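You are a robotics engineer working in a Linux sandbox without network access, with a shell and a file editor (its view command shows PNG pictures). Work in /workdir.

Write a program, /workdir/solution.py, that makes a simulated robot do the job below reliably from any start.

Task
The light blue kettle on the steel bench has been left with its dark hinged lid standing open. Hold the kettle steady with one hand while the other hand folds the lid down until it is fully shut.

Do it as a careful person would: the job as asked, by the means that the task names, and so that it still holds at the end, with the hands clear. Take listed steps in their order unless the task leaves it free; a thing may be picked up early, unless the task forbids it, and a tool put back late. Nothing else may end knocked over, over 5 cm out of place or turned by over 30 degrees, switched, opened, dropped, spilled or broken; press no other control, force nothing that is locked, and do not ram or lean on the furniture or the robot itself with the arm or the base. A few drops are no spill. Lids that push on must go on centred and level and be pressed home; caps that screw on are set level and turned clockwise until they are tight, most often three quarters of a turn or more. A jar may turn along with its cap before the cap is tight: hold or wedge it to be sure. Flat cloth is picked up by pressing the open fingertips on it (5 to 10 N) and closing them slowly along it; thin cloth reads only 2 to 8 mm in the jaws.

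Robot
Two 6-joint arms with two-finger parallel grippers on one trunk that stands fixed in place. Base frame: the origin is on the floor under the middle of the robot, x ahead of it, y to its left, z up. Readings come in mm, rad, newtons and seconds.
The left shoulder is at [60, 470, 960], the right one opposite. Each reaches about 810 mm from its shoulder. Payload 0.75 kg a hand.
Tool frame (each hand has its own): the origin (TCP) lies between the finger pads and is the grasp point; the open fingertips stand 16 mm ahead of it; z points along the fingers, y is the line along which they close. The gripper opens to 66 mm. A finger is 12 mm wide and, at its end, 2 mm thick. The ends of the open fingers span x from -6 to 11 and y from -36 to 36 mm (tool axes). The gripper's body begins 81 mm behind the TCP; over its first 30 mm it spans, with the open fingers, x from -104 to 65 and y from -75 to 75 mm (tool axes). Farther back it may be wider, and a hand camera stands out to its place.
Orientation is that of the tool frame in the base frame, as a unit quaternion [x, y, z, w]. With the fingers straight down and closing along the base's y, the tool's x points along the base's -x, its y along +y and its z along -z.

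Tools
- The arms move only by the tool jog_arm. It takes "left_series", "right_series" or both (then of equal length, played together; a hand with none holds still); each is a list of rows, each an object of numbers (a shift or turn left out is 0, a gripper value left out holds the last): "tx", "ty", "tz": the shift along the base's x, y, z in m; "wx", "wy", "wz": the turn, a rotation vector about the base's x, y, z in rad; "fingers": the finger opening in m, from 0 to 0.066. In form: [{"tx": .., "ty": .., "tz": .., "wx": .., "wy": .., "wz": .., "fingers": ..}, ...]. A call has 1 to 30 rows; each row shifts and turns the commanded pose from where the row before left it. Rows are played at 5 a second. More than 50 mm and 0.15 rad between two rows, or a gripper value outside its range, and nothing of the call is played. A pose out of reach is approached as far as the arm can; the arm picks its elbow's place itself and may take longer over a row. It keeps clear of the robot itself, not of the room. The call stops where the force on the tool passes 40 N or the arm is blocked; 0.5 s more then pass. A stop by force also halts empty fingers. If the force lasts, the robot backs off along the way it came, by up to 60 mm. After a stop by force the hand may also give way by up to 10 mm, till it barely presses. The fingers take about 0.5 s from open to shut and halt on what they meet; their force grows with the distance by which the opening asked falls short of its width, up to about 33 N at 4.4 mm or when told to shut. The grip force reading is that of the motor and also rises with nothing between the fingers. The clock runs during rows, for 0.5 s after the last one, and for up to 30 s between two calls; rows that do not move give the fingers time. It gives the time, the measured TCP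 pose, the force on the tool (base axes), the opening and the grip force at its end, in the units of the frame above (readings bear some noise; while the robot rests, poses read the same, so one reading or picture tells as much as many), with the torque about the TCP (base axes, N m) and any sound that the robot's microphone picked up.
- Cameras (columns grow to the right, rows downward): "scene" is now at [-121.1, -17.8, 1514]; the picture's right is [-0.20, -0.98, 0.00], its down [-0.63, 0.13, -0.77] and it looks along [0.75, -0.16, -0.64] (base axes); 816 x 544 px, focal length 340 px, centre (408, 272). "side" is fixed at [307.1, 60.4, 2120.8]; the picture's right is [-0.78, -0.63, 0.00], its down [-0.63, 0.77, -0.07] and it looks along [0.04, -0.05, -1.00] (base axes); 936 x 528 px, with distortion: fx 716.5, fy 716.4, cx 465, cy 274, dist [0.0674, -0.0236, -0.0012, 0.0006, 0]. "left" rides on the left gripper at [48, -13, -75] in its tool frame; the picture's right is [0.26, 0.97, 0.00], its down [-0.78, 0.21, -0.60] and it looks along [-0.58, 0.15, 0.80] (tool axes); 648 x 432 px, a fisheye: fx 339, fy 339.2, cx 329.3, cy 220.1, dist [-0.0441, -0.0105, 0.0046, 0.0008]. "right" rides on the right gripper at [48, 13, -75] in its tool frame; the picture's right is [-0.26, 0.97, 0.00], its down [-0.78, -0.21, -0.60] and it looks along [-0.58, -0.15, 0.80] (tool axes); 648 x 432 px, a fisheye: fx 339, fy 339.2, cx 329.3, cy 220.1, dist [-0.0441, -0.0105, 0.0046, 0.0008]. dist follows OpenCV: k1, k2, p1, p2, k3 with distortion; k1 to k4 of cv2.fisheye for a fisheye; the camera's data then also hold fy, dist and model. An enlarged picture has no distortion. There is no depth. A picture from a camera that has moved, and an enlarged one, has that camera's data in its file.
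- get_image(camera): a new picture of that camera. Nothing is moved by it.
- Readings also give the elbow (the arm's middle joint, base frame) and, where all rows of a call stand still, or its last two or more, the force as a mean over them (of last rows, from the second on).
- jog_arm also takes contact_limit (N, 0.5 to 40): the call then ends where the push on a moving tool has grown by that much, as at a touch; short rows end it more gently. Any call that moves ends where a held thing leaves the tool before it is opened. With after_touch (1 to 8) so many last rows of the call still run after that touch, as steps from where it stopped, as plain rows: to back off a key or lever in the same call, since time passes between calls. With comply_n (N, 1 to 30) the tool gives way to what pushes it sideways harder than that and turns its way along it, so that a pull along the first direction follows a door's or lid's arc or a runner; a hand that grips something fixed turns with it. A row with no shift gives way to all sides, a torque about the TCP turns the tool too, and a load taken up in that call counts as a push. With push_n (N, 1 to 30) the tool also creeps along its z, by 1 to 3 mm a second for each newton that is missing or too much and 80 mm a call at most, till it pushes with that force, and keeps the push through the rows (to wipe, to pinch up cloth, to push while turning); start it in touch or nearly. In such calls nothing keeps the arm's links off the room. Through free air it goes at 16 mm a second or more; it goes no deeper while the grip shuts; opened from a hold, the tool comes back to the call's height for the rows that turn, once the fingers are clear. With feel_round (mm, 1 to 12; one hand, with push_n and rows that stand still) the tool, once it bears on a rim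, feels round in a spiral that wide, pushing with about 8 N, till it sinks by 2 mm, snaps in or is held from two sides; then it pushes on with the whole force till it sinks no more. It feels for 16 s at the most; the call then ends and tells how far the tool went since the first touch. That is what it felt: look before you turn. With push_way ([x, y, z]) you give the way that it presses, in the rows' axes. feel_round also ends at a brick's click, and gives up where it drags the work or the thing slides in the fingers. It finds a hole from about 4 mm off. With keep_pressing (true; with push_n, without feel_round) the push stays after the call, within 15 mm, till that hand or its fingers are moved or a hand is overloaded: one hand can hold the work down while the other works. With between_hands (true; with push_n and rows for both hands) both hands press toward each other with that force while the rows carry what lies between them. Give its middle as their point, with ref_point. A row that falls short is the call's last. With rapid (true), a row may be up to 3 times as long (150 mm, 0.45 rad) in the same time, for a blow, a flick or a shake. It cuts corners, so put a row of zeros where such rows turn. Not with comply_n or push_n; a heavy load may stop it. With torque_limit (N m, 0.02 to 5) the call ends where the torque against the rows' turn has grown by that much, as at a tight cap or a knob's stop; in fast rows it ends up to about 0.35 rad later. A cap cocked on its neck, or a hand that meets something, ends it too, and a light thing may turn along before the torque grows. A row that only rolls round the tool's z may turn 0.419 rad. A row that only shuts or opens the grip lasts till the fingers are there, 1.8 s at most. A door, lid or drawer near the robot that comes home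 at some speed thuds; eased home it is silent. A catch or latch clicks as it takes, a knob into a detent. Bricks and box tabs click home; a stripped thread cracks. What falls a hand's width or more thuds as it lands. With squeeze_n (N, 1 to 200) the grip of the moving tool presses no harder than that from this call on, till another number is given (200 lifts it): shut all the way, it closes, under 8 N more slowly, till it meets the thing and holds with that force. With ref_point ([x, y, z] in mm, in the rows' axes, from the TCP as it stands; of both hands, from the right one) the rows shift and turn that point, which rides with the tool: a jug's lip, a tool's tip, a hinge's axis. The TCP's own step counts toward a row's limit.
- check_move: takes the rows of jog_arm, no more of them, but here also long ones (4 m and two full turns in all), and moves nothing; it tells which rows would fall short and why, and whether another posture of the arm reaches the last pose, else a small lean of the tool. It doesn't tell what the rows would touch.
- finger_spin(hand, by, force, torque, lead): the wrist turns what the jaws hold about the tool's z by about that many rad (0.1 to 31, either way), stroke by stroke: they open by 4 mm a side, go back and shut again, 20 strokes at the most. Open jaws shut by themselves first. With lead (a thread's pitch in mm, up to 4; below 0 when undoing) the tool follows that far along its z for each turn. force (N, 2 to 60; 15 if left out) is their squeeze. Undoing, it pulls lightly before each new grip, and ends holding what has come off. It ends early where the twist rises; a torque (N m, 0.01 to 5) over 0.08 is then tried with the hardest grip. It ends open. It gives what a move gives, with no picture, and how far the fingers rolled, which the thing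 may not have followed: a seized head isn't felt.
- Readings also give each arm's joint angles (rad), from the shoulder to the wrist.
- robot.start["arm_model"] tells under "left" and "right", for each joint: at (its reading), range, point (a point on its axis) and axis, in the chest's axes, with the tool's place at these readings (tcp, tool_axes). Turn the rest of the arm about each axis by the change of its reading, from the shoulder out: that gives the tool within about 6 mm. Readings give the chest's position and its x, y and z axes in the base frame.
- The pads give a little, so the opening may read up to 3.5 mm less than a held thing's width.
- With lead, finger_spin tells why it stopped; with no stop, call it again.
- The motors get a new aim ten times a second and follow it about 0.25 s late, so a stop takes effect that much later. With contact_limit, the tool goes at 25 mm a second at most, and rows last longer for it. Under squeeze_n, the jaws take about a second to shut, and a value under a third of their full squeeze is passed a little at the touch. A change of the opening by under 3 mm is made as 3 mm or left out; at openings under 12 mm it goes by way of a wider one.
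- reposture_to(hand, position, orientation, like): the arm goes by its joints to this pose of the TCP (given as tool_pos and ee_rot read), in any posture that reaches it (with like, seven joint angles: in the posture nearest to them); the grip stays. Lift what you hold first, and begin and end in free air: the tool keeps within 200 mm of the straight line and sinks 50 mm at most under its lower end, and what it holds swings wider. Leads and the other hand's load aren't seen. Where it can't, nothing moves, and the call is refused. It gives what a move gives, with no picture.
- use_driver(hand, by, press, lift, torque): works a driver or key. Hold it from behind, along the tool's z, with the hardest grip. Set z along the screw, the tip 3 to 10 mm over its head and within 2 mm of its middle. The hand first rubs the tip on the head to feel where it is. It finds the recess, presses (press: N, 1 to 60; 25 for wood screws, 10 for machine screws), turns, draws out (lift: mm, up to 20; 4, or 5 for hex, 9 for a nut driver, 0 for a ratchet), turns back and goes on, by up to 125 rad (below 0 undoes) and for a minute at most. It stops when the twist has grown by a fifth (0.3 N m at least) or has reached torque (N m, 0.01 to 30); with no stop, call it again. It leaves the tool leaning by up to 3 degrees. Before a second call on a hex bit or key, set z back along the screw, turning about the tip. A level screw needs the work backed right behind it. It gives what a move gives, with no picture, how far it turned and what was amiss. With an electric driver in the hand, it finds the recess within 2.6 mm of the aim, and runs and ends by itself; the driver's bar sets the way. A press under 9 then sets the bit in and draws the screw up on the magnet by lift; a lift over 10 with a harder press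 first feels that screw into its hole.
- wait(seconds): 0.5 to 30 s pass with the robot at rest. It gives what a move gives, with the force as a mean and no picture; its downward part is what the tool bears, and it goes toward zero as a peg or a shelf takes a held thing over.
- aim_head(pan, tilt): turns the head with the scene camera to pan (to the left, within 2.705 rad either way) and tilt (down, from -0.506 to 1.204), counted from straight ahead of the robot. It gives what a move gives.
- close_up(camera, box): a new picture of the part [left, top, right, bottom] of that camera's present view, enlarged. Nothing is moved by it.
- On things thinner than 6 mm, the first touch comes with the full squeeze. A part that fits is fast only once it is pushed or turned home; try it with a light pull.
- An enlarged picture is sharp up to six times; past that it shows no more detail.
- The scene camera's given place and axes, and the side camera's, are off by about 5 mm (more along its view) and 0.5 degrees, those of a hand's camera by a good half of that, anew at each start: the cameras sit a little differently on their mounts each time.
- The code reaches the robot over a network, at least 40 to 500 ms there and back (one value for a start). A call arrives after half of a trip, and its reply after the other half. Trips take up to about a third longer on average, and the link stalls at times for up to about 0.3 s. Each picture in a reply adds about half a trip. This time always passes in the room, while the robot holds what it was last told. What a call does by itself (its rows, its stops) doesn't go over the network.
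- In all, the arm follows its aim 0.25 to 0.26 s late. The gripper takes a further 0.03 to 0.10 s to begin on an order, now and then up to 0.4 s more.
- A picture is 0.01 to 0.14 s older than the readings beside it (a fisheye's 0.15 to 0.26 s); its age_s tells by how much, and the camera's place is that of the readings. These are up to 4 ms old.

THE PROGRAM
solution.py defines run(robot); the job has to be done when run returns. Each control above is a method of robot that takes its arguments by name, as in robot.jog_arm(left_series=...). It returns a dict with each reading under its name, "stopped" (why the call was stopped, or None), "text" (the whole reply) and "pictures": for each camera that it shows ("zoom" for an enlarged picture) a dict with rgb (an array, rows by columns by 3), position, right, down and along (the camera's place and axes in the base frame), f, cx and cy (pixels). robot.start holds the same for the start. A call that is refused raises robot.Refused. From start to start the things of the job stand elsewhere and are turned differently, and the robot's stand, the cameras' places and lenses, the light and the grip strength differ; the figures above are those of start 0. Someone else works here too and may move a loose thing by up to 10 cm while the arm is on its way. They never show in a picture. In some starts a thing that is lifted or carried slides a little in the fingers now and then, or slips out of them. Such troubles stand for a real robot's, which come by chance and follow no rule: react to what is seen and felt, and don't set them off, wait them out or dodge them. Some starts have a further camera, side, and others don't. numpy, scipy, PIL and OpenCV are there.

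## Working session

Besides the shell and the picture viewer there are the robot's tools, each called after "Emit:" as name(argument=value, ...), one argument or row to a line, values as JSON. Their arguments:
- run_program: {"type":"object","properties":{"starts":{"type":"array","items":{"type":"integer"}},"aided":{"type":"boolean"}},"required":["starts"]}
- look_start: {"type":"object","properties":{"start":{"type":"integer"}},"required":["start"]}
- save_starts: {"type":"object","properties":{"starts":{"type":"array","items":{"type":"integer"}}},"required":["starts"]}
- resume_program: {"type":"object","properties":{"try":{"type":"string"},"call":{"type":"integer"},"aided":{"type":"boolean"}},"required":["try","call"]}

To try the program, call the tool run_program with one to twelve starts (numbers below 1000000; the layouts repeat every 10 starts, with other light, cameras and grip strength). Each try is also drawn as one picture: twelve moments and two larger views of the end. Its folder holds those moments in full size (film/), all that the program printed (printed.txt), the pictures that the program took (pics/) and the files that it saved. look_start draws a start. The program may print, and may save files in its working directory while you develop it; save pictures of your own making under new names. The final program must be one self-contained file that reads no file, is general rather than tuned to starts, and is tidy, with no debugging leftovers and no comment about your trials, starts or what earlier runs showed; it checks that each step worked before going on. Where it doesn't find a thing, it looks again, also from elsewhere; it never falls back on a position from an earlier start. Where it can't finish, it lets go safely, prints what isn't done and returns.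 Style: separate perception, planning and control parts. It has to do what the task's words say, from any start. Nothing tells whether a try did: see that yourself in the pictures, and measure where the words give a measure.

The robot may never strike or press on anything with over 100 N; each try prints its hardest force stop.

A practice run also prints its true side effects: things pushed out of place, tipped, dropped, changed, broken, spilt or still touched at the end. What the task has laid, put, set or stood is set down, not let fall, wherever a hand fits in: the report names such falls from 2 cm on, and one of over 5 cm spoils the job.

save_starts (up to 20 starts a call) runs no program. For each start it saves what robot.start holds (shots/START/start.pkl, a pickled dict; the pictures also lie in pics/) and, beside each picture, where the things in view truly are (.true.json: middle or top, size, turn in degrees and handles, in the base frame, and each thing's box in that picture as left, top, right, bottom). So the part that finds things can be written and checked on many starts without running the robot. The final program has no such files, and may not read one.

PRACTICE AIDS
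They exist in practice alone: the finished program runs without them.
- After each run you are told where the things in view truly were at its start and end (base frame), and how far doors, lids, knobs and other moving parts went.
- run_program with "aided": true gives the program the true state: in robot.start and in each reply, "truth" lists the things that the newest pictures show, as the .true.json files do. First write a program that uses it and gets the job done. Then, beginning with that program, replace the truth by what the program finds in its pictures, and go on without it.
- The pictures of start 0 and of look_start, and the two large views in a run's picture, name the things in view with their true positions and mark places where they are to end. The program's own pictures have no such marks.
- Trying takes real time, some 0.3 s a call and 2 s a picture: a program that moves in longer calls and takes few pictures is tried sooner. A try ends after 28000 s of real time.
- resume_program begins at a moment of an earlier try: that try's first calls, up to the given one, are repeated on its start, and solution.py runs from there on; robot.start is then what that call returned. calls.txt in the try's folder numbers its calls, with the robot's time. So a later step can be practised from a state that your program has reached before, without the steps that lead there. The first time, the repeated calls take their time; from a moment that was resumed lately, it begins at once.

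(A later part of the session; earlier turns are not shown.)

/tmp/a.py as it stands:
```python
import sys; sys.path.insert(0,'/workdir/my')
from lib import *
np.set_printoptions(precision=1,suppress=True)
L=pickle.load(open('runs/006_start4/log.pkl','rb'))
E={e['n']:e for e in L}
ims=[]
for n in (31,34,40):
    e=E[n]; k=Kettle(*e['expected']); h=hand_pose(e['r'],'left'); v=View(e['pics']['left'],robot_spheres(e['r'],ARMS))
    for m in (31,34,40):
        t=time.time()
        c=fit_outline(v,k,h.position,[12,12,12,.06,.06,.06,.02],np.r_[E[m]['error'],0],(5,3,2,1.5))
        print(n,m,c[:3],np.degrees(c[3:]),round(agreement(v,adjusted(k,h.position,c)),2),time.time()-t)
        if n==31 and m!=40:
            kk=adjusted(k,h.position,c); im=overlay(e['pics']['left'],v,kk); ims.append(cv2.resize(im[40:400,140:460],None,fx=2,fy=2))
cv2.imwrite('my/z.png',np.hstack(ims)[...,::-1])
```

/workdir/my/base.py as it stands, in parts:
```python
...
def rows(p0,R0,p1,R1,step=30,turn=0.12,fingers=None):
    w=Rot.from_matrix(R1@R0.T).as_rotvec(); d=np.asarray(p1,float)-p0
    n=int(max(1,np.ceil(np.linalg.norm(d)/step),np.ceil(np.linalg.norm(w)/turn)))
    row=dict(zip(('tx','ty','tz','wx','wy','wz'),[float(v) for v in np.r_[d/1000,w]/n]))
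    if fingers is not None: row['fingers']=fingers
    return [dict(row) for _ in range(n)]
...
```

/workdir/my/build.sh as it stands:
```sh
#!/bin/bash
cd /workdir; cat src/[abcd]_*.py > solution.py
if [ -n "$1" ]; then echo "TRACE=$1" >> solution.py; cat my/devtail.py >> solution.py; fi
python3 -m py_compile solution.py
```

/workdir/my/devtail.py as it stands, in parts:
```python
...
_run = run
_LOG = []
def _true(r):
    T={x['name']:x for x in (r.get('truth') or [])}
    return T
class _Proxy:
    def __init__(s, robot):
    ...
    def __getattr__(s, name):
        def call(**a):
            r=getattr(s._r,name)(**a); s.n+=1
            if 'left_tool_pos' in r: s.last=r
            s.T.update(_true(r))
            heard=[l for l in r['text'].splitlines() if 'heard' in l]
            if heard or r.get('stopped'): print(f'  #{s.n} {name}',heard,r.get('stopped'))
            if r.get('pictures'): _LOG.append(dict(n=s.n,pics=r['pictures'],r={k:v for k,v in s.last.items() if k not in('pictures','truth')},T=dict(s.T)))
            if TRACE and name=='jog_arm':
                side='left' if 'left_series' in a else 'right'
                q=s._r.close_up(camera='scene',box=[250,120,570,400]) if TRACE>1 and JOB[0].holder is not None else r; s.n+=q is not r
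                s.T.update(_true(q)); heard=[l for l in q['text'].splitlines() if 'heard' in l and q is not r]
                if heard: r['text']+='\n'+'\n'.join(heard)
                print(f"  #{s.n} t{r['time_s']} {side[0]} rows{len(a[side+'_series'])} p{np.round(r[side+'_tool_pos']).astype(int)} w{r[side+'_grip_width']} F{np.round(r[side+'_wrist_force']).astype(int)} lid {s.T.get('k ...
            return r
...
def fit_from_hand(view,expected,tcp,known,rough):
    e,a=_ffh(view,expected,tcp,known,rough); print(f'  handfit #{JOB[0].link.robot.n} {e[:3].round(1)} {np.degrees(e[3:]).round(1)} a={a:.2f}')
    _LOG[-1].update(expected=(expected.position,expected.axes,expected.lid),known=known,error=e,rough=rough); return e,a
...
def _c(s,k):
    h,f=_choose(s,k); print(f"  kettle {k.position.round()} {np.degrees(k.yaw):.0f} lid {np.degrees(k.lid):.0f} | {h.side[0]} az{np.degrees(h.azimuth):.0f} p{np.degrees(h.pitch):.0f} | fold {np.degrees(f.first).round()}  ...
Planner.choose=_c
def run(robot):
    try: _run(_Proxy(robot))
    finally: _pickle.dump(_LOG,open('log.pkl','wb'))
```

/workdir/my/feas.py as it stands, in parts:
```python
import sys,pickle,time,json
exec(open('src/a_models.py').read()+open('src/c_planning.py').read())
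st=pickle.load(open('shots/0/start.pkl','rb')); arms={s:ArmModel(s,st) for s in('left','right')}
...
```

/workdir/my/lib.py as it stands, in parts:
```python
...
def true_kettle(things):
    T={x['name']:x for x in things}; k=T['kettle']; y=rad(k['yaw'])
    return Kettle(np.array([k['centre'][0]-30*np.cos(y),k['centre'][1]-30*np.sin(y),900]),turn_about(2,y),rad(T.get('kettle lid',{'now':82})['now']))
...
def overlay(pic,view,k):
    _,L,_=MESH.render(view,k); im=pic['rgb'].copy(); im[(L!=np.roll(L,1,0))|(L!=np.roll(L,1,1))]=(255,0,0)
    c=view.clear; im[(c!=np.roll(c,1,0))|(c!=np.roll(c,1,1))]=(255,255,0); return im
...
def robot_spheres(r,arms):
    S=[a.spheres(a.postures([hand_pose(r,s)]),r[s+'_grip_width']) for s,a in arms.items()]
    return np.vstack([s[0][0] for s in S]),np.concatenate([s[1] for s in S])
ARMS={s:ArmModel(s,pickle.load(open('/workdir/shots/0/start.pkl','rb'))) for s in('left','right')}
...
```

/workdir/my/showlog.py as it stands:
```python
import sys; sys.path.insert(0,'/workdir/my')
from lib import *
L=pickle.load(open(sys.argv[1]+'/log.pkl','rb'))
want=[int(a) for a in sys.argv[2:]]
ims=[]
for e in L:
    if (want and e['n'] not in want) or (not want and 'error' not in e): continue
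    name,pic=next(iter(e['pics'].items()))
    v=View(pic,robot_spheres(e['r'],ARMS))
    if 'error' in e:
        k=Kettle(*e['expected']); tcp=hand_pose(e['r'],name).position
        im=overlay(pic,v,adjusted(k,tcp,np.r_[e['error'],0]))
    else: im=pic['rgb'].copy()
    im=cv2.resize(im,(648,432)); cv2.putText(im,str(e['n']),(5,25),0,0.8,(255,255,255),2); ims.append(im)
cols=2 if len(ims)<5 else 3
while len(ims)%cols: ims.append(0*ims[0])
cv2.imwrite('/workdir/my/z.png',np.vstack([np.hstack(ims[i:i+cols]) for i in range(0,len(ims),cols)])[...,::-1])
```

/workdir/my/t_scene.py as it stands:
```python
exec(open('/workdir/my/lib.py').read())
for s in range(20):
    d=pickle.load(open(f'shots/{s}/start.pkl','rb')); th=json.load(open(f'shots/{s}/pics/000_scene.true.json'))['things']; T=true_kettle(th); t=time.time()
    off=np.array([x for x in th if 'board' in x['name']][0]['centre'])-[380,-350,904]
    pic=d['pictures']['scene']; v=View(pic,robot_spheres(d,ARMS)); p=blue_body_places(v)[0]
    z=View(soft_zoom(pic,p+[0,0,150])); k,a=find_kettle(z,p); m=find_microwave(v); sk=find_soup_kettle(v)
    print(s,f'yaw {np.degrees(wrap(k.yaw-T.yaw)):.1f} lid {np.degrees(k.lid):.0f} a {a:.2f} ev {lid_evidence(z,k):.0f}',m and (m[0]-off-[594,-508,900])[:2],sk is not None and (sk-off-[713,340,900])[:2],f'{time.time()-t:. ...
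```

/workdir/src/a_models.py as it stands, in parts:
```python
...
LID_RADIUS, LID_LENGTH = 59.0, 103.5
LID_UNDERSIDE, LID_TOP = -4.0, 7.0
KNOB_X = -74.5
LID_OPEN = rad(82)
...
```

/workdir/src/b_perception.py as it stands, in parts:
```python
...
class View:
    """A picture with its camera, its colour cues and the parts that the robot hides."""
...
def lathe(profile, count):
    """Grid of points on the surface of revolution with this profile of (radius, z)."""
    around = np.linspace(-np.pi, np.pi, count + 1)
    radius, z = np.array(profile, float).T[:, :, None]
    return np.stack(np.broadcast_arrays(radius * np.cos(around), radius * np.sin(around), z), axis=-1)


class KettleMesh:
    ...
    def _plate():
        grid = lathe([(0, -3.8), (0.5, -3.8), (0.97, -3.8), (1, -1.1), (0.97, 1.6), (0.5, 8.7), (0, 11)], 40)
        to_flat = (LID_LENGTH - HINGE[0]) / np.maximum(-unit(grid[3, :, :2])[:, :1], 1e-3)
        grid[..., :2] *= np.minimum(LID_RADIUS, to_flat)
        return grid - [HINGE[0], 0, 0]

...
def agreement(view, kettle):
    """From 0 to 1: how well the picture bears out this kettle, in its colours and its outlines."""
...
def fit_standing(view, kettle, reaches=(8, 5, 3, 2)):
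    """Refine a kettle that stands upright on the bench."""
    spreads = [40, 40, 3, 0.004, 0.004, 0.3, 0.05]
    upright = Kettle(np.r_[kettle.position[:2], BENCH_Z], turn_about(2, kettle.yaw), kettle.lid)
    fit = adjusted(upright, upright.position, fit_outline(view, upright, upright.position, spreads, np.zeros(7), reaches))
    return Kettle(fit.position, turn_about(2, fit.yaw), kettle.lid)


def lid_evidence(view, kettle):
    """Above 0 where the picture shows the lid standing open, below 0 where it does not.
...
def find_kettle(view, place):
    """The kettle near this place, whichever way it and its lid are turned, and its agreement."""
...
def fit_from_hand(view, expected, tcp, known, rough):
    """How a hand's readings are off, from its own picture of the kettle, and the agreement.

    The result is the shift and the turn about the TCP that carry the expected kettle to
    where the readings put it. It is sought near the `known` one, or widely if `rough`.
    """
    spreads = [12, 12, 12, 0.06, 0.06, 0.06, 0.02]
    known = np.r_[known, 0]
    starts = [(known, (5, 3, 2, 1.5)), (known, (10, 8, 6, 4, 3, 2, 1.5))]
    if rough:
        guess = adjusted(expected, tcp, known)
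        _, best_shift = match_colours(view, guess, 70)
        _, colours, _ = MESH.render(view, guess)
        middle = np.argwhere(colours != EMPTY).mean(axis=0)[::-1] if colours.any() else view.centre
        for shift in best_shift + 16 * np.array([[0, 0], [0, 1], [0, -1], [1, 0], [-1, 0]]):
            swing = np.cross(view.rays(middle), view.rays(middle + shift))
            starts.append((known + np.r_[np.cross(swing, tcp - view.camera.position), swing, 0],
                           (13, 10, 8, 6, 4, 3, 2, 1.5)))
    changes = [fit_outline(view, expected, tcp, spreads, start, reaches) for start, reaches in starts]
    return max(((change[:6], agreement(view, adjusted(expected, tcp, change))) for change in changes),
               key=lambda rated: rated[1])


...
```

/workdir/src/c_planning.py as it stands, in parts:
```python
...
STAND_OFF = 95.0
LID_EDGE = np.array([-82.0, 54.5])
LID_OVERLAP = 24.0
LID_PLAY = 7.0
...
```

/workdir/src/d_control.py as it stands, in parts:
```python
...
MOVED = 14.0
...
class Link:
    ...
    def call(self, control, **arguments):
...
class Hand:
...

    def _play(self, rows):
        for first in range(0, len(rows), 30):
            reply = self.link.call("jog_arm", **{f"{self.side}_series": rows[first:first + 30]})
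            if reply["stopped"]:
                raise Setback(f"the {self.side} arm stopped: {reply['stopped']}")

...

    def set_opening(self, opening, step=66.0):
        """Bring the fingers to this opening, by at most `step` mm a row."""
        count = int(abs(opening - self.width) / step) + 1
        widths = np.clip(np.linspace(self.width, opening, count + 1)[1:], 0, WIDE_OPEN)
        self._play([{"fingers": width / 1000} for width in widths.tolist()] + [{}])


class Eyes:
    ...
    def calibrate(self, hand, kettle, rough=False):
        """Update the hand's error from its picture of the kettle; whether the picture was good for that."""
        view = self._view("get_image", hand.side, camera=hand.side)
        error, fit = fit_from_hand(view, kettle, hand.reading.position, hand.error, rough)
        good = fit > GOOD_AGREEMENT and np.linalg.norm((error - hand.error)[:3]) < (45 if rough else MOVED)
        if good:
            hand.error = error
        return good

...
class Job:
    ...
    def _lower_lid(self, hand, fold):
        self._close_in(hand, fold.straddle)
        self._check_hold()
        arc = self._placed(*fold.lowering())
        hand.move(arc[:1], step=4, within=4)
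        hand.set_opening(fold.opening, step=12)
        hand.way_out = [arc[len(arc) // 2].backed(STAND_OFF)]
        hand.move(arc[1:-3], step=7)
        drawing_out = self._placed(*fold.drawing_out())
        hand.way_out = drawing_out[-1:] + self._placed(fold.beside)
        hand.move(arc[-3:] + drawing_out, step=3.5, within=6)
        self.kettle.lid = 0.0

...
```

View /workdir/my/z.png

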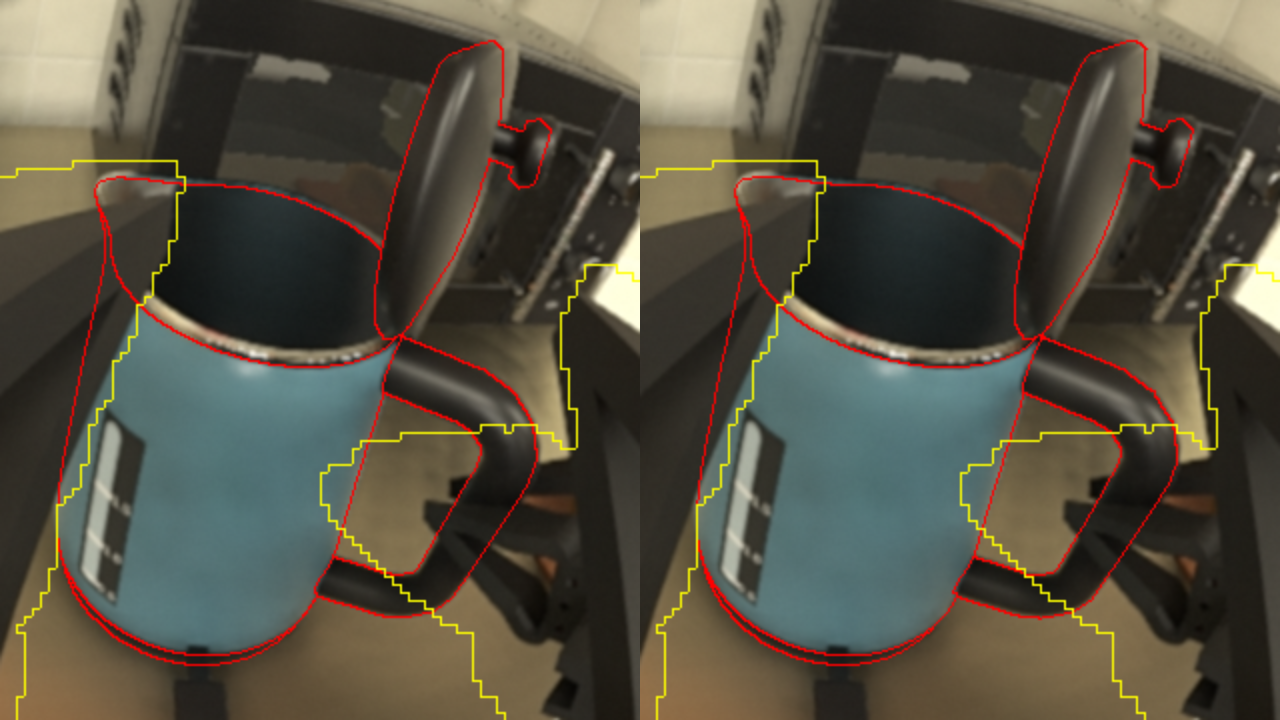

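```bash
cd /workdir; export OMP_NUM_THREADS=1; python3 - <<'EOF'
p='src/b_perception.py'; s=open(p).read()
s=s.replace("""        grid = lathe([(0, -3.8), (0.5, -3.8), (0.97, -3.8), (1, -1.1), (0.97, 1.6), (0.5, 8.7), (0, 11)], 40)
""","""        dome = [(radius, 12 * np.sqrt(1 - radius**2) - 1) for radius in (1, 0.97, 0.87, 0.7, 0.4, 0)]
        grid = lathe([(0, -3.8), (0.5, -3.8), (0.97, -3.8)] + dome, 40)
""")
s=s.replace("""    starts = [(known, (5, 3, 2, 1.5)), (known, (10, 8, 6, 4, 3, 2, 1.5))]
""","""    along = np.r_[view.camera.axes[:, 2], np.zeros(4)]
    starts = [(known, (5, 3, 2, 1.5))] + [(known + depth * along, (10, 8, 6, 4, 3, 2, 1.5)) for depth in (0, -10, 10)]
""")
open(p,'w').write(s)
p='src/a_models.py'; s=open(p).read()
s=s.replace("LID_UNDERSIDE, LID_TOP = -4.0, 7.0","LID_UNDERSIDE, LID_TOP = -4.0, 8.0")
open(p,'w').write(s)
p='src/c_planning.py'; s=open(p).read()
s=s.replace("LID_EDGE = np.array([-82.0, 54.5])","LID_EDGE = np.array([-74.0, 57.3])").replace("LID_OVERLAP = 24.0","LID_OVERLAP = 22.0")
open(p,'w').write(s)
p='src/d_control.py'; s=open(p).read()
s=s.replace("""    def _play(self, rows):
        for first in range(0, len(rows), 30):
            reply = self.link.call("jog_arm", **{f"{self.side}_series": rows[first:first + 30]})
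""","""    def _play(self, rows, **options):
        for first in range(0, len(rows), 30):
            reply = self.link.call("jog_arm", **{f"{self.side}_series": rows[first:first + 30]}, **options)
""")
s=s.replace("""    def set_opening(self, opening, step=66.0):
        \"\"\"Bring the fingers to this opening, by at most `step` mm a row.\"\"\"""","""    def set_opening(self, opening, step=66.0, squeeze=200):
        \"\"\"Bring the fingers to this opening, by at most `step` mm a row and with at most `squeeze` N.\"\"\"""")
s=s.replace("widths.tolist()] + [{}])","widths.tolist()] + [{}], squeeze_n=squeeze)")
s=s.replace("< (45 if rough else MOVED)","< (45 if rough else 25)")
s=s.replace("hand.set_opening(fold.opening, step=12)","hand.set_opening(fold.opening, step=12, squeeze=5)")
open(p,'w').write(s)
p='my/devtail.py'; s=open(p).read()
s=s.replace("_LOG = []","_LOG = []\n_TR=[]\ndef tprint(*a): _TR.append(' '.join(str(x) for x in a))\n_print=print\ndef print(*a): _print(*a); tprint(*a)")
s=s.replace("""                print(f"  #{s.n} t{r""","""                tprint(f"  #{s.n} t{r""")
s=s.replace("print(f'  handfit","tprint(f'  handfit").replace('''print(f"  kettle''','''tprint(f"  kettle''')
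s=s.replace("finally: _pickle.dump(_LOG,open('log.pkl','wb'))","finally: _pickle.dump(_LOG,open('log.pkl','wb')); open('trace.txt','w').write('\\n'.join(_TR)+'\\n')")
open(p,'w').write(s)
EOF
python3 /tmp/a.py; python3 my/t_scene.py | cut -c1-40 | paste - -; my/build.sh 2
```

```text
31 31 [-13.  -10.4  -6.5] [-2.9  0.6 -3.2  0.5] 0.6 0.08866381645202637
31 34 [-15.5  -6.8  -5.7] [-3.  -0.1 -3.8  0.7] 0.62 0.07739973068237305
31 40 [-15.2  -7.   -5.9] [-3.  -0.  -3.8  0.7] 0.62 0.0757601261138916
34 31 [-17.4  -7.1  -6.6] [-3.2 -0.7 -3.9  0.4] 0.69 0.0768120288848877
34 34 [-17.4  -7.1  -6.6] [-3.2 -0.7 -3.9  0.4] 0.69 0.07451081275939941
34 40 [-17.3  -7.2  -6.7] [-3.2 -0.7 -3.9  0.4] 0.69 0.07851910591125488
40 31 [-15.4 -13.6  -7.2] [-1.  -0.  -0.1  0.3] 0.41 0.07437491416931152
40 34 [-17.7  -7.4  -5.8] [-3.2 -0.7 -3.5  0.2] 0.4 0.07744860649108887
40 40 [-17.8  -7.3  -5.8] [-3.2 -0.7 -3.5  0.2] 0.4 0.0765528678894043
0 yaw 0.3 lid 82 a 0.71 ev 51 [ 2. 10.] 	1 yaw -0.1 lid 82 a 0.52 ev 35 [ 32. -20
2 yaw -0.2 lid 82 a 0.64 ev 73 [-22.   4	3 yaw 0.6 lid 82 a 0.60 ev 70 [2. 4.] [-
4 yaw 1.0 lid 82 a 0.50 ev 65 [  8. -14.	5 yaw 0.3 lid 82 a 0.61 ev -6 [-16.  20.
6 yaw 0.5 lid 82 a 0.76 ev 76 [18.  4.] 	7 yaw 0.0 lid 82 a 0.68 ev 110 [-6. 10.]
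8 yaw 0.6 lid 82 a 0.72 ev 60 [-4.  4.] 	9 yaw -0.2 lid 82 a 0.78 ev 92 [2. 8.] [
10 yaw -0.9 lid 82 a 0.75 ev 108 [ 14. -	11 yaw -0.3 lid 82 a 0.54 ev 58 [-28.  1
12 yaw -0.1 lid 82 a 0.66 ev 95 [ 8. -2.	13 yaw -0.2 lid 82 a 0.55 ev 34 [-4. 10.
14 yaw 0.3 lid 82 a 0.53 ev 38 [-16.  10	15 yaw 0.8 lid 82 a 0.66 ev 93 [ 8. 20.]
16 yaw 1.1 lid 82 a 0.72 ev 27 [-18.  -2	17 yaw 0.1 lid 82 a 0.65 ev 23 [ 18. -14
18 yaw 0.4 lid 82 a 0.67 ev 87 [-16.   4	19 yaw -0.5 lid 82 a 0.71 ev 63 [-4. -4.
```

Emit:
run_program(
  starts=[4,7],
  aided=true,
)

```text
start 4: the program ran to its end; ended at 102 s after 93 calls; force stops 0; side effects: none; picture: runs/007_start4/film.png
truly, at the start (base frame, mm): kettle middle [413.0, -84.0, 998.0], turned -135.0 degrees; kettle lid middle [398.0, -100.0, 1156.0], turned to 82.0 degrees (shut 0.0, open 82.0); soup jug middle [350.0, 569.0, 963.0], turned -150.0 degrees; baking potato middle [381.0, -356.0, 928.0], turned -70.0 degrees; small vegetable board middle [380.0, -350.0, 904.0], turned -90.0 degrees; microwave power dial middle [590.0, -453.0, 1094.0], turned to 180.0 degrees (shut 0.0, open 180.0); blue soup bowl middle [449.0, 300.0, 931.0], turned -90.0 degrees; microwave timer dial middle [590.0, -453.0, 997.0], turned to 0.0 degrees (shut 0.0, open 300.0); soup kettle heat dial middle [538.0, 340.0, 952.0], turned to 210.0 degrees (shut 210.0, open 0.0); induction hob back right knob middle [305.0, 775.0, 965.0], turned to 0.0 degrees (shut 0.0, open 170.0); microwave door middle [618.0, -224.0, 1041.0], turned to 0.0 degrees (shut 0.0, open 100.0); soup kettle lid middle [713.0, 340.0, 1225.0], turned -90.0 degrees
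truly, at the end (base frame, mm): kettle middle [415.0, -83.0, 998.0], turned -134.0 degrees; kettle lid middle [435.0, -64.0, 1099.0], turned to -0.0 degrees (shut 0.0, open 82.0); soup jug middle [350.0, 569.0, 963.0], turned -150.0 degrees; baking potato middle [381.0, -356.0, 928.0], turned -70.0 degrees; small vegetable board middle [380.0, -350.0, 904.0], turned -90.0 degrees; microwave power dial middle [590.0, -453.0, 1094.0], turned to 180.0 degrees (shut 0.0, open 180.0); blue soup bowl middle [449.0, 300.0, 931.0], turned -90.0 degrees; microwave timer dial middle [590.0, -453.0, 997.0], turned to 0.0 degrees (shut 0.0, open 300.0); soup kettle heat dial middle [538.0, 340.0, 952.0], turned to 210.0 degrees (shut 210.0, open 0.0); induction hob back right knob middle [305.0, 775.0, 965.0], turned to 0.0 degrees (shut 0.0, open 170.0); microwave door middle [618.0, -224.0, 1041.0], turned to 0.0 degrees (shut 0.0, open 100.0); soup kettle lid middle [713.0, 340.0, 1225.0], turned -90.0 degrees
truly, parts that move: kettle lid turns from 0 (shut) to 82 (open) degrees: 82 at the start, -0 to 82 on the way, -0 at the end; microwave power dial turns from 0 (shut) to 180 (open) degrees: 180 at the start, 180 to 180 on the way, 180 at the end; microwave timer dial turns from 0 (shut) to 300 (open) degrees: 0 at the start, 0 to 0 on the way, 0 at the end; soup kettle heat dial turns from 210 (shut) to 0 (open) degrees: 210 at the start, 210 to 210 on the way, 210 at the end; induction hob back right knob turns from 0 (shut) to 170 (open) degrees: 0 at the start, 0 to 0 on the way, 0 at the end; microwave door turns from 0 (shut) to 100 (open) degrees: 0 at the start, 0 to 0 on the way, 0 at the end; kettle switch turns from 0 (shut) to 14 (open) degrees: 0 at the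 start, 0 to 0 on the way, 0 at the end; microwave turntable turns from 0 (shut) to 90 (open) degrees: 0 at the start, 0 to 0 on the way, 0 at the end
  #58 jog_arm ['heard: click'] None
Done: the lid is shut and the hands are clear.

start 7: the program ran to its end; ended at 171 s after 119 calls; force stops 0; side effects: none; picture: runs/007_start7/film.png
truly, at the start (base frame, mm): kettle middle [506.0, -54.0, 998.0], turned 34.0 degrees; kettle lid middle [524.0, -42.0, 1156.0], turned to 82.0 degrees (shut 0.0, open 82.0); soup jug middle [400.0, 569.0, 963.0], turned -150.0 degrees; baking potato middle [431.0, -356.0, 928.0], turned -70.0 degrees; small vegetable board middle [430.0, -350.0, 904.0], turned -90.0 degrees; microwave power dial middle [640.0, -453.0, 1094.0], turned to 180.0 degrees (shut 0.0, open 180.0); induction hob back right knob middle [355.0, 775.0, 965.0], turned to 0.0 degrees (shut 0.0, open 170.0); soup kettle heat dial middle [588.0, 340.0, 952.0], turned to 210.0 degrees (shut 210.0, open 0.0); microwave timer dial middle [640.0, -453.0, 997.0], turned to 0.0 degrees (shut 0.0, open 300.0); blue soup bowl middle [430.0, 174.0, 931.0], turned -90.0 degrees
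truly, at the end (base frame, mm): kettle middle [508.0, -53.0, 998.0], turned 33.0 degrees; kettle lid middle [526.0, -41.0, 1156.0], turned to 81.8 degrees (shut 0.0, open 82.0); soup jug middle [400.0, 569.0, 963.0], turned -150.0 degrees; baking potato middle [431.0, -356.0, 928.0], turned -70.0 degrees; small vegetable board middle [430.0, -350.0, 904.0], turned -90.0 degrees; microwave power dial middle [640.0, -453.0, 1094.0], turned to 180.0 degrees (shut 0.0, open 180.0); induction hob back right knob middle [355.0, 775.0, 965.0], turned to 0.0 degrees (shut 0.0, open 170.0); soup kettle heat dial middle [588.0, 340.0, 952.0], turned to 210.0 degrees (shut 210.0, open 0.0); microwave timer dial middle [640.0, -453.0, 997.0], turned to 0.0 degrees (shut 0.0, open 300.0); blue soup bowl middle [430.0, 174.0, 931.0], turned -90.0 degrees
truly, parts that move: kettle lid turns from 0 (shut) to 82 (open) degrees: 82 at the start, 81.8 to 82 on the way, 81.8 at the end; microwave power dial turns from 0 (shut) to 180 (open) degrees: 180 at the start, 180 to 180 on the way, 180 at the end; induction hob back right knob turns from 0 (shut) to 170 (open) degrees: 0 at the start, 0 to 0 on the way, 0 at the end; soup kettle heat dial turns from 210 (shut) to 0 (open) degrees: 210 at the start, 210 to 210 on the way, 210 at the end; microwave timer dial turns from 0 (shut) to 300 (open) degrees: 0 at the start, 0 to 0 on the way, 0 at the end; kettle switch turns from 0 (shut) to 14 (open) degrees: 0 at the start, 0 to 0 on the way, 0 at the end; microwave door turns from 0 (shut) to 100 (open) degrees: 0 at the start, 0 to 0 on the way, 0 at the end; microwave turntable turns from 0 (shut) to 90 (open) degrees: 0 at the start, 0 to 0 on the way, 0 at the end
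Setback: the right hand's camera does not show the kettle as expected.
Setback: the kettle has been moved.
Setback: the kettle has been moved.
Setback: the kettle has been moved.
Setback: the kettle has been moved.
Not done: the kettle's lid could not be folded shut.
```

```bash
cd /workdir; export OMP_NUM_THREADS=1; sed -n '14,60p' runs/007_start4/trace.txt | cut -c1-150; echo; head -45 runs/007_start7/trace.txt | cut -c1-150; python3 my/showlog.py runs/007_start7
```

```text
  #21 t32.3 l rows30 p[ 397  264 1159] w65.9 F[0 0 6] lid 81.8 k[414.0, -84.0, 998.0],-134.0
  #23 t34.2 l rows6 p[ 377  196 1167] w65.9 F[-1  1  2] lid 81.8 k[414.0, -84.0, 998.0],-134.0
  #26 t38.1 l rows14 p[ 252   39 1176] w65.9 F[ 0 -2  5] lid 81.8 k[414.0, -84.0, 998.0],-134.0
  #29 t40.1 l rows5 p[ 275  -24 1170] w65.9 F[-3 14 -3] lid 81.8 k[415.0, -84.0, 998.0],-134.0
  handfit #31 [-12.8 -10.3  -6.1] [-2.9  0.4 -3. ] a=0.64
  #33 t43.5 l rows4 p[ 305  -58 1167] w65.9 F[-4 15 -2] lid 81.8 k[415.0, -84.0, 998.0],-134.0
  handfit #34 [-15.   -9.2  -8.2] [-3.  -0.4 -3.6] a=0.68
  #36 t45.6 l rows4 p[ 346  -79 1164] w65.9 F[-6 15 -3] lid 81.8 k[415.0, -84.0, 998.0],-134.0
  #38 t46.6 l rows1 p[ 346  -80 1167] w65.9 F[-6 15 -1] lid 81.8 k[415.0, -84.0, 998.0],-134.0
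  handfit #39 [-17.2  -7.9  -7.1] [-3.  -0.4 -3.1] a=0.61
  #41 t48.2 l rows1 p[ 348  -79 1167] w65.9 F[1 2 1] lid 81.8 k[415.0, -84.0, 998.0],-134.0
  #43 t49.0 l rows1 p[ 345  -79 1164] w65.9 F[2 1 0] lid 81.8 k[415.0, -84.0, 998.0],-134.0
  #45 t50.0 l rows1 p[ 344  -79 1166] w65.9 F[ 4 -5  2] lid 81.8 k[415.0, -84.0, 998.0],-134.0
  #47 t50.9 l rows1 p[ 344  -79 1166] w65.9 F[  4 -13   3] lid 81.8 k[415.0, -84.0, 998.0],-134.0
  #49 t52.0 l rows2 p[ 347  -78 1162] w65.9 F[  1 -11  -2] lid 81.8 k[415.0, -84.0, 998.0],-134.0
  #51 t53.1 l rows2 p[ 348  -77 1162] w65.9 F[  4 -20   0] lid 81.8 k[415.0, -84.0, 998.0],-134.0
  #53 t54.2 l rows2 p[ 348  -75 1166] w65.9 F[  5 -18   0] lid 81.8 k[415.0, -84.0, 998.0],-134.0
  #55 t57.7 l rows5 p[ 348  -74 1167] w27.2 F[  3 -12  -2] lid 80.3 k[415.0, -84.0, 998.0],-134.0
  #57 t61.0 l rows13 p[ 384  -36 1132] w27.2 F[  6 -18  -2] lid 19.3 k[415.0, -84.0, 998.0],-134.0
  #58 jog_arm ['heard: click'] None
  #59 t66.1 l rows22 p[ 352   -8 1125] w27.0 F[  8 -15  -1] lid -0.0 k[415.0, -84.0, 998.0],-134.0
  #61 t67.6 l rows4 p[ 348   -6 1170] w27.0 F[-6 14 -7] lid -0.0 k[415.0, -84.0, 998.0],-134.0
  #63 t68.5 l rows1 p[ 351  -10 1162] w27.0 F[-5 16 -9] lid -0.0 k[415.0, -84.0, 998.0],-134.0
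  #65 t69.3 l rows1 p[ 353  -12 1156] w27.0 F[-6 14 -5] lid -0.0 k[415.0, -84.0, 998.0],-134.0
  #67 t70.6 l rows2 p[ 354  -13 1158] w0.0 F[-6 15 -6] lid -0.0 k[415.0, -84.0, 998.0],-134.0
  #69 t72.3 l rows5 p[ 395  -34 1129] w0.0 F[-8 15 -4] lid -0.0 k[415.0, -84.0, 998.0],-134.0
  #71 t74.0 l rows5 p[ 396  -38 1119] w0.0 F[  4 -12  12] lid -0.0 k[415.0, -84.0, 998.0],-134.0
  #73 t76.1 l rows7 p[ 357  -18 1134] w0.0 F[  8 -17   3] lid -0.0 k[415.0, -83.0, 998.0],-134.0
  #75 t77.2 l rows2 p[ 353  -13 1149] w0.0 F[ 5 -9 -1] lid -0.0 k[415.0, -83.0, 998.0],-134.0
  #77 t78.2 l rows1 p[ 352  -14 1151] w0.0 F[ 3 -2 -7] lid -0.0 k[415.0, -83.0, 998.0],-134.0
  #80 t80.1 l rows5 p[ 320    6 1191] w0.0 F[  7 -17   6] lid -0.0 k[415.0, -83.0, 998.0],-134.0
  #82 t81.0 l rows1 p[ 318    9 1188] w0.0 F[ 1  0 -4] lid -0.0 k[415.0, -83.0, 998.0],-134.0
  #84 t87.8 l rows30 p[ 325  438 1158] w0.0 F[ 2 -1 -7] lid -0.0 k[415.0, -83.0, 998.0],-134.0
  #86 t89.3 l rows4 p[ 303  475 1164] w0.0 F[ 4 -1 -7] lid -0.0 k[415.0, -83.0, 998.0],-134.0
  #88 t91.2 r rows5 p[ 348 -138 1022] w58.3 F[-1 -3  0] lid -0.0 k[415.0, -83.0, 998.0],-134.0
  #89 t93.7 r rows9 p[ 326 -222 1062] w58.3 F[12  7  1] lid -0.0 k[415.0, -83.0, 998.0],-134.0
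  #90 t100.3 r rows30 p[ 299 -470 1158] w58.3 F[ -4   1 -10] lid -0.0 k[415.0, -83.0, 998.0],-134.0
Done: the lid is shut and the hands are clear.

  kettle [481. -71. 893.] 34 lid 82 | l az80 p25 | fold [42. 24.] [42. 12.] up True w39 | mw [[632.0, -498.0, 900.0]] soup [[740.0, 338.0, 900.0]]
  #4 t7.3 l rows16 p[ 451  224 1126] w66.0 F[-10   4  -4] lid 82.0 k[506.0, -54.0, 998.0],34.0
  #6 t9.6 l rows7 p[ 496  118 1120] w66.0 F[-12   7  -3] lid 82.0 k[506.0, -54.0, 998.0],34.0
  #8 t11.5 l rows5 p[ 548   75 1059] w66.0 F[-14   9  -1] lid 82.0 k[506.0, -54.0, 998.0],34.0
  #10 t13.0 l rows2 p[ 549   74 1060] w58.0 F[-7  5  2] lid 82.0 k[506.0, -54.0, 998.0],34.0
  handfit #11 [ 0.6 -3.   2.8] [-2.   4.7  1.8] a=0.74
  #12 t15.9 l rows4 p[ 567   32 1042] w58.0 F[-17  11  -1] lid 82.0 k[506.0, -54.0, 998.0],34.0
  handfit #13 [ 2.9 -5.7  2.5] [-2.3  3.8  0.6] a=0.67
  #14 t18.2 l rows5 p[ 590   -9 1024] w58.0 F[-23  14  -3] lid 82.0 k[506.0, -54.0, 998.0],34.0
  #15 t19.1 l rows1 p[ 589  -10 1023] w58.0 F[-23  13  -2] lid 82.0 k[506.0, -54.0, 998.0],34.0
  handfit #16 [ 1.1 -6.8  8. ] [-2.   2.7 -0.1] a=0.34
  #19 t23.6 l rows11 p[ 586  -14 1022] w19.2 F[-23  13   0] lid 81.9 k[508.0, -53.0, 998.0],33.0
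  #21 t26.8 r rows12 p[ 400 -334 1171] w66.0 F[-12  -2  -8] lid 81.9 k[508.0, -53.0, 998.0],33.0
  #24 t29.3 r rows7 p[ 487 -237 1190] w66.0 F[-15  -4  -8] lid 81.9 k[508.0, -53.0, 998.0],33.0
  #27 t31.3 r rows5 p[ 534 -170 1194] w66.0 F[-17  -6  -8] lid 81.8 k[508.0, -53.0, 998.0],33.0
  handfit #29 [ 2.7 -3.1 12.7] [ 1.   1.1 -2.1] a=0.04
  #31 t34.1 r rows3 p[ 534 -188 1204] w66.0 F[-5  1 -9] lid 81.8 k[508.0, -53.0, 998.0],33.0
  #33 t35.1 r rows1 p[ 530 -191 1211] w66.0 F[22  6 10] lid 81.8 k[508.0, -53.0, 998.0],33.0
  #35 t36.0 r rows1 p[ 527 -193 1216] w66.0 F[22  4  9] lid 81.8 k[508.0, -53.0, 998.0],33.0
  handfit #36 [ 4.7 -1.2 12.9] [ 0.8  1.4 -1.8] a=0.07
Setback: the right hand's camera does not show the kettle as expected.
  #38 t43.0 r rows24 p[ 297 -471 1176] w66.0 F[12  1  9] lid 81.8 k[508.0, -53.0, 998.0],33.0
  #40 t45.3 l rows5 p[ 589  -13 1022] w58.1 F[ 9 -6  4] lid 81.8 k[508.0, -53.0, 998.0],33.0
  #41 t47.8 l rows9 p[ 556   66 1050] w58.1 F[ 20 -11   1] lid 81.8 k[508.0, -53.0, 998.0],33.0
  #42 t48.7 l rows1 p[ 554   69 1060] w58.1 F[ 18 -12   0] lid 81.8 k[508.0, -53.0, 998.0],33.0
  #43 t54.0 l rows23 p[ 303  473 1177] w58.1 F[ 1  0 -8] lid 81.8 k[508.0, -53.0, 998.0],33.0
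  kettle [482. -69. 893.] 23 lid 82 | l az90 p15 | fold [58. 12.] [58. 12.] up True w33 | mw [[638.0, -498.0, 900.0]] soup [[740.0, 338.0, 900.0]]
  #47 t62.1 l rows21 p[ 461  166 1142] w58.1 F[-2  2  4] lid 81.8 k[508.0, -53.0, 998.0],33.0
  #49 t64.6 l rows7 p[ 507  103 1108] w58.1 F[2 0 6] lid 81.8 k[508.0, -53.0, 998.0],33.0
  #51 t66.5 l rows5 p[ 558   60 1039] w58.1 F[-15   9   0] lid 81.8 k[508.0, -53.0, 998.0],33.0
  handfit #53 [-8.3  0.9  7.2] [-1.8  4.7  4.4] a=0.48
  #54 t69.8 l rows4 p[ 574   20 1043] w58.1 F[-16  12  -1] lid 81.8 k[508.0, -53.0, 998.0],33.0
  handfit #55 [-2.   3.7  6.6] [-2.6  3.7  1. ] a=0.48
  #56 t72.0 l rows5 p[ 596  -20 1027] w58.1 F[-21  14   0] lid 81.8 k[508.0, -53.0, 998.0],33.0
  #57 t72.8 l rows1 p[ 595  -22 1029] w58.1 F[-21  14   0] lid 81.8 k[508.0, -53.0, 998.0],33.0
  handfit #58 [-2.  -3.9  3.3] [-0.9  1.5  0.8] a=0.14
Setback: the kettle has been moved.
  #60 t75.9 l rows8 p[ 564   60 1037] w58.1 F[ 19 -11  -2] lid 81.8 k[508.0, -53.0, 998.0],33.0
  #61 t77.0 l rows2 p[ 561   64 1051] w58.1 F[ 19 -11  -2] lid 81.8 k[508.0, -53.0, 998.0],33.0
  #62 t83.6 l rows30 p[ 301  472 1178] w58.1 F[ 2 -1 -7] lid 81.8 k[508.0, -53.0, 998.0],33.0
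  kettle [481. -69. 895.] 22 lid 0 | l az90 p15 | fold [58. 24.] [58. 12.] up True w31 | mw [[632.0, -498.0, 900.0]] soup [[740.0, 338.0, 900.0]]
  #66 t91.9 l rows21 p[ 465  166 1144] w58.1 F[2 0 6] lid 81.8 k[508.0, -53.0, 998.0],33.0
  #68 t94.3 l rows7 p[ 510  102 1106] w58.1 F[-2  1  4] lid 81.8 k[508.0, -53.0, 998.0],33.0
  #70 t96.1 l rows5 p[ 562   61 1044] w58.1 F[-15   9   0] lid 81.8 k[508.0, -53.0, 998.0],33.0
  handfit #72 [-0.9 -0.9  5.4] [-2.6  4.4  1.5] a=0.43
```

View /workdir/my/z.png

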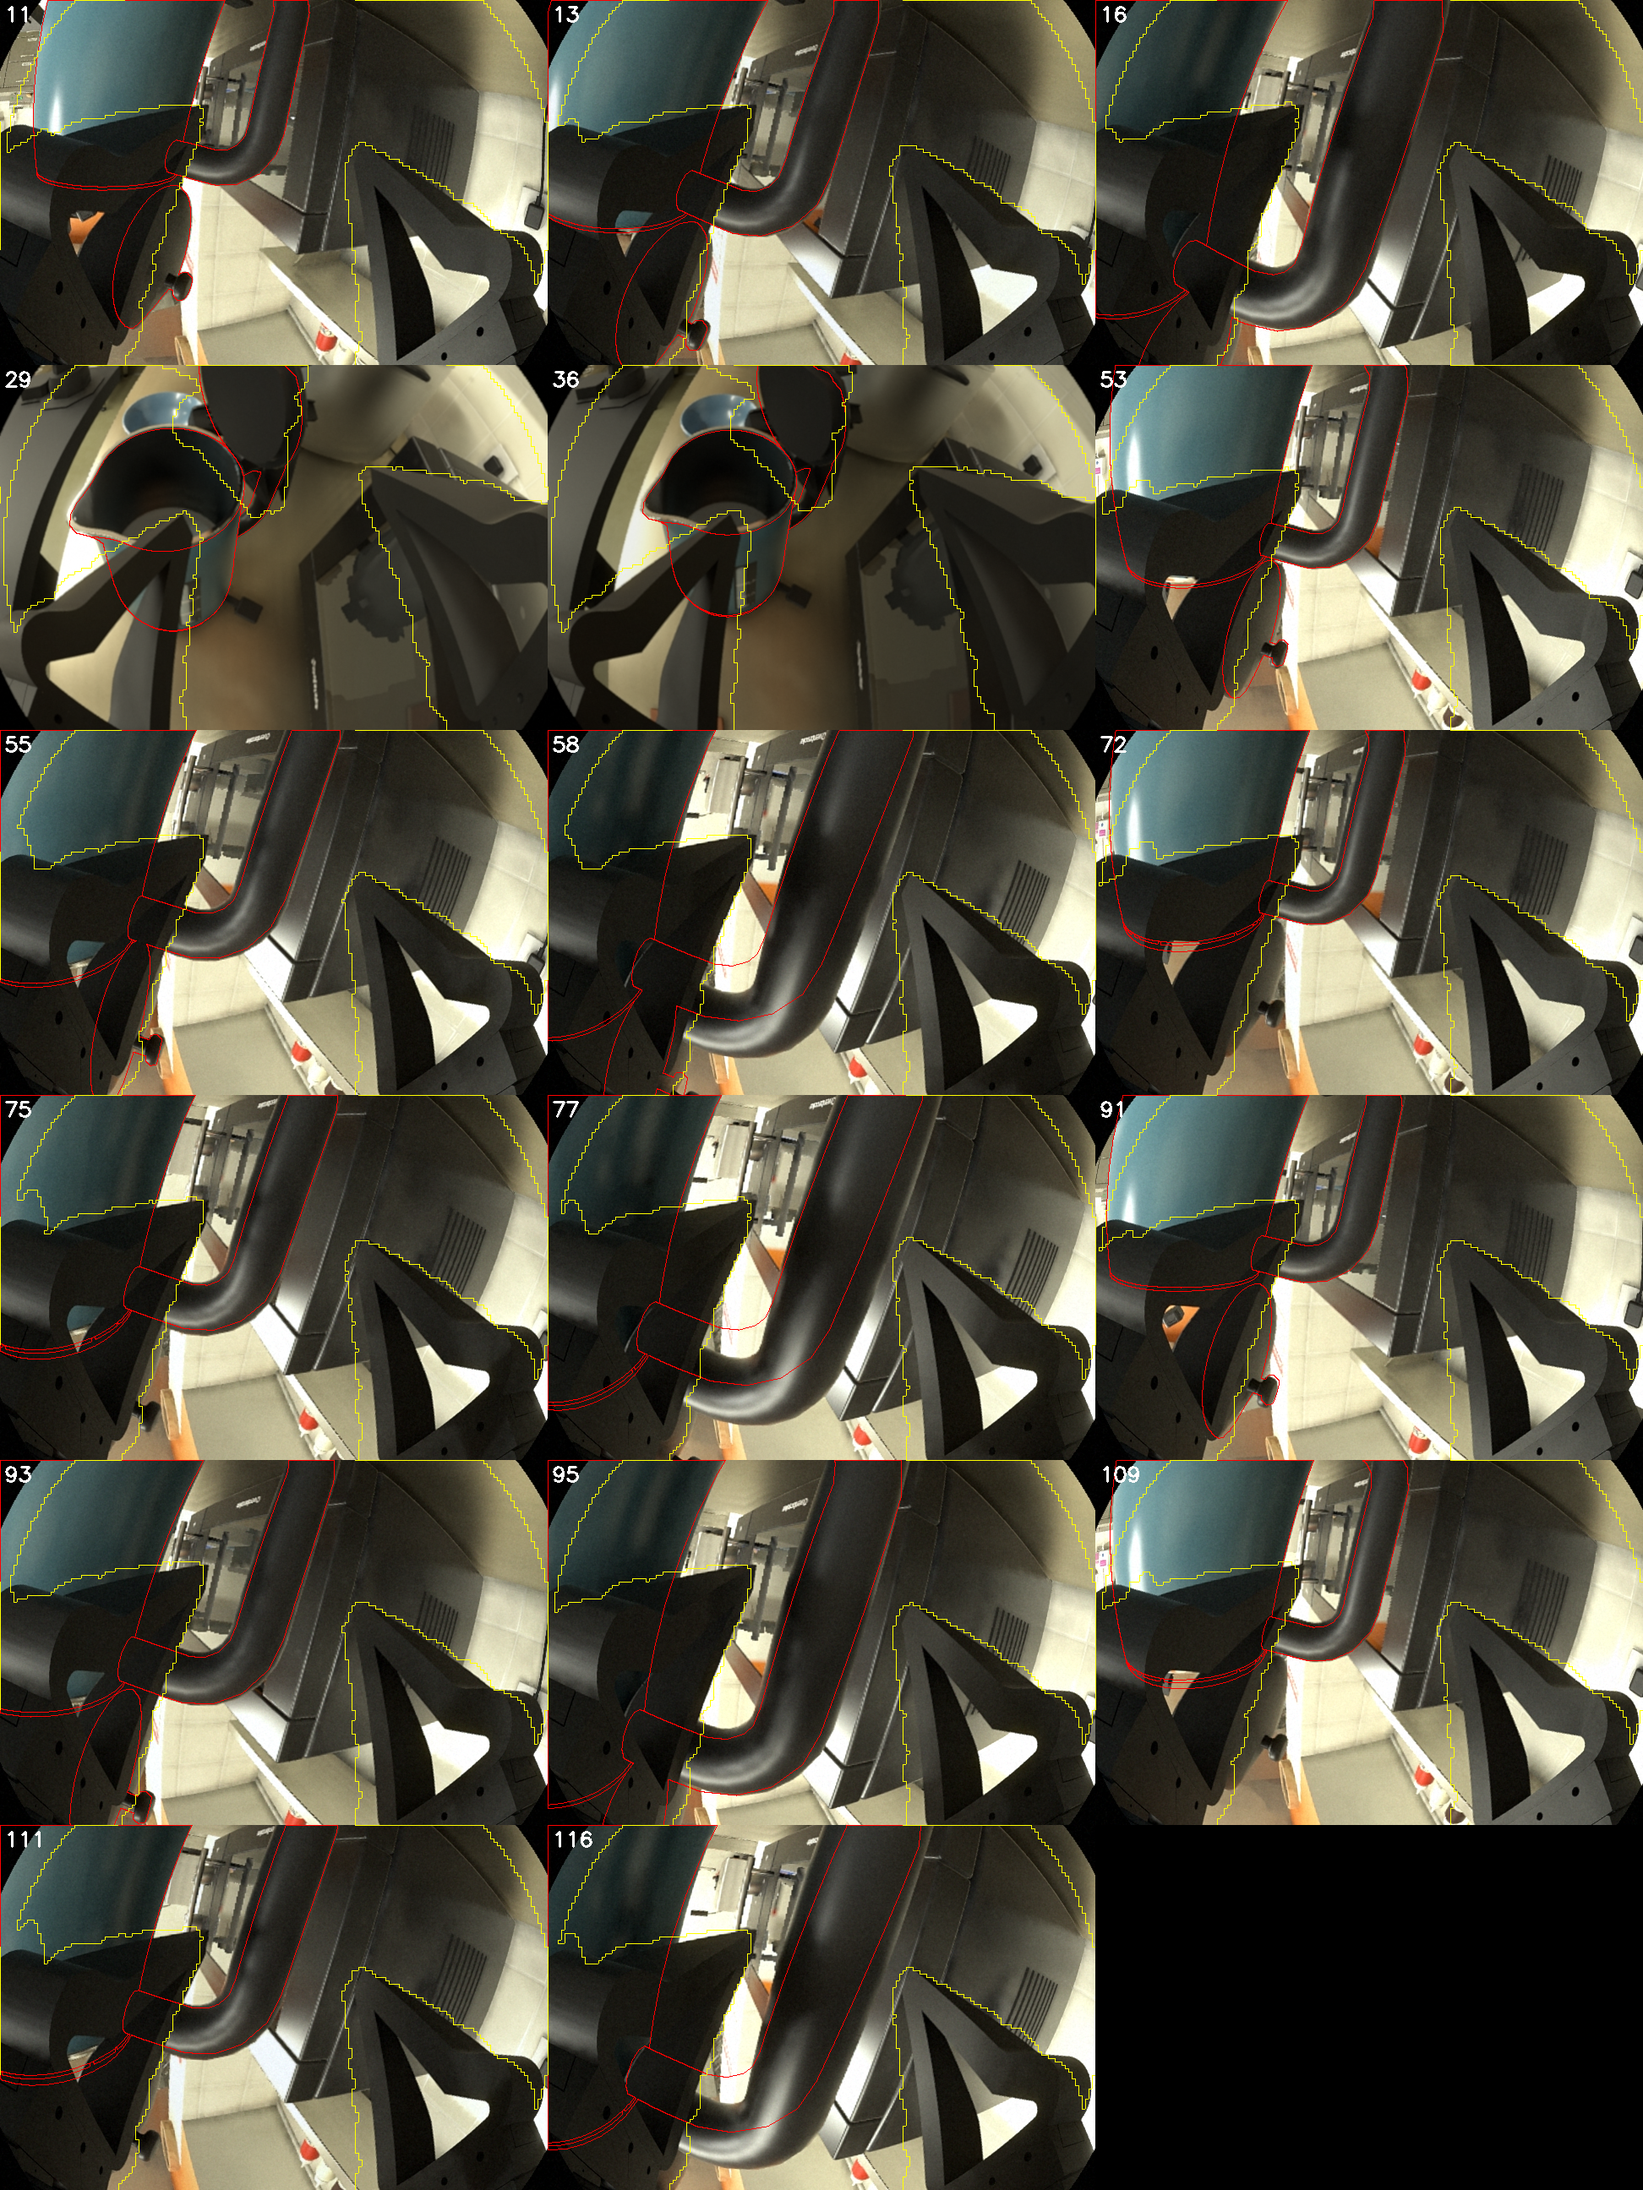

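```bash
cd /workdir; export OMP_NUM_THREADS=1; cat > /tmp/a.py <<'EOF'
import sys; sys.path.insert(0,'/workdir/my')
from lib import *
np.set_printoptions(precision=1,suppress=True)
L=pickle.load(open('runs/007_start7/log.pkl','rb'))
Z=[e for e in L if 'zoom' in e['pics']]; print([e['n'] for e in Z])
ims=[]
for e in Z:
    if e['n'] not in (3,46): continue
    pic=e['pics']['zoom']; v=View(pic,robot_spheres(e['r'],ARMS)); T=true_kettle(list(e['T'].values()))
    k,a=find_kettle(v,T.position); print(pic['rgb'].shape,pic['f'],k.position,np.degrees(k.yaw),k.lid,a,lid_evidence(v,k))
    k2=fit_standing(v,replace(k,axes=T.axes,lid=LID_OPEN)); print('  from truth',k2.position,np.degrees(k2.yaw),agreement(v,k2),lid_evidence(v,k2))
    g=(255*(pic['rgb']/255.)**0.6).astype(np.uint8)
    ims.append(np.hstack([g[:,200:640],overlay(pic,v,k)[:,200:640]]))
cv2.imwrite('my/z.png',np.vstack(ims)[...,::-1])
EOF
python3 /tmp/a.py
```

```text
[3, 5, 7, 9, 17, 22, 25, 28, 46, 48, 50, 52, 59, 65, 67, 69, 71, 78, 84, 86, 88, 90, 96, 102, 104, 106, 108, 117]
(544, 816, 3) 1023.1 [481.4 -70.7 892.8] 34.032472471136515 1.4311699866353502 0.7567487779699985 109.72711874054771
  from truth [481.4 -70.7 892.8] 34.037407845551044 0.7565010576732842 110.68997303252837
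(544, 816, 3) 1033.8 [483.  -69.4 892.9] 32.9964711347197 1.4311699866353502 0.7637944741682573 120.58849127381778
  from truth [482.9 -69.4 893. ] 32.98502961661024 0.7638945763873071 120.09608682433694
```

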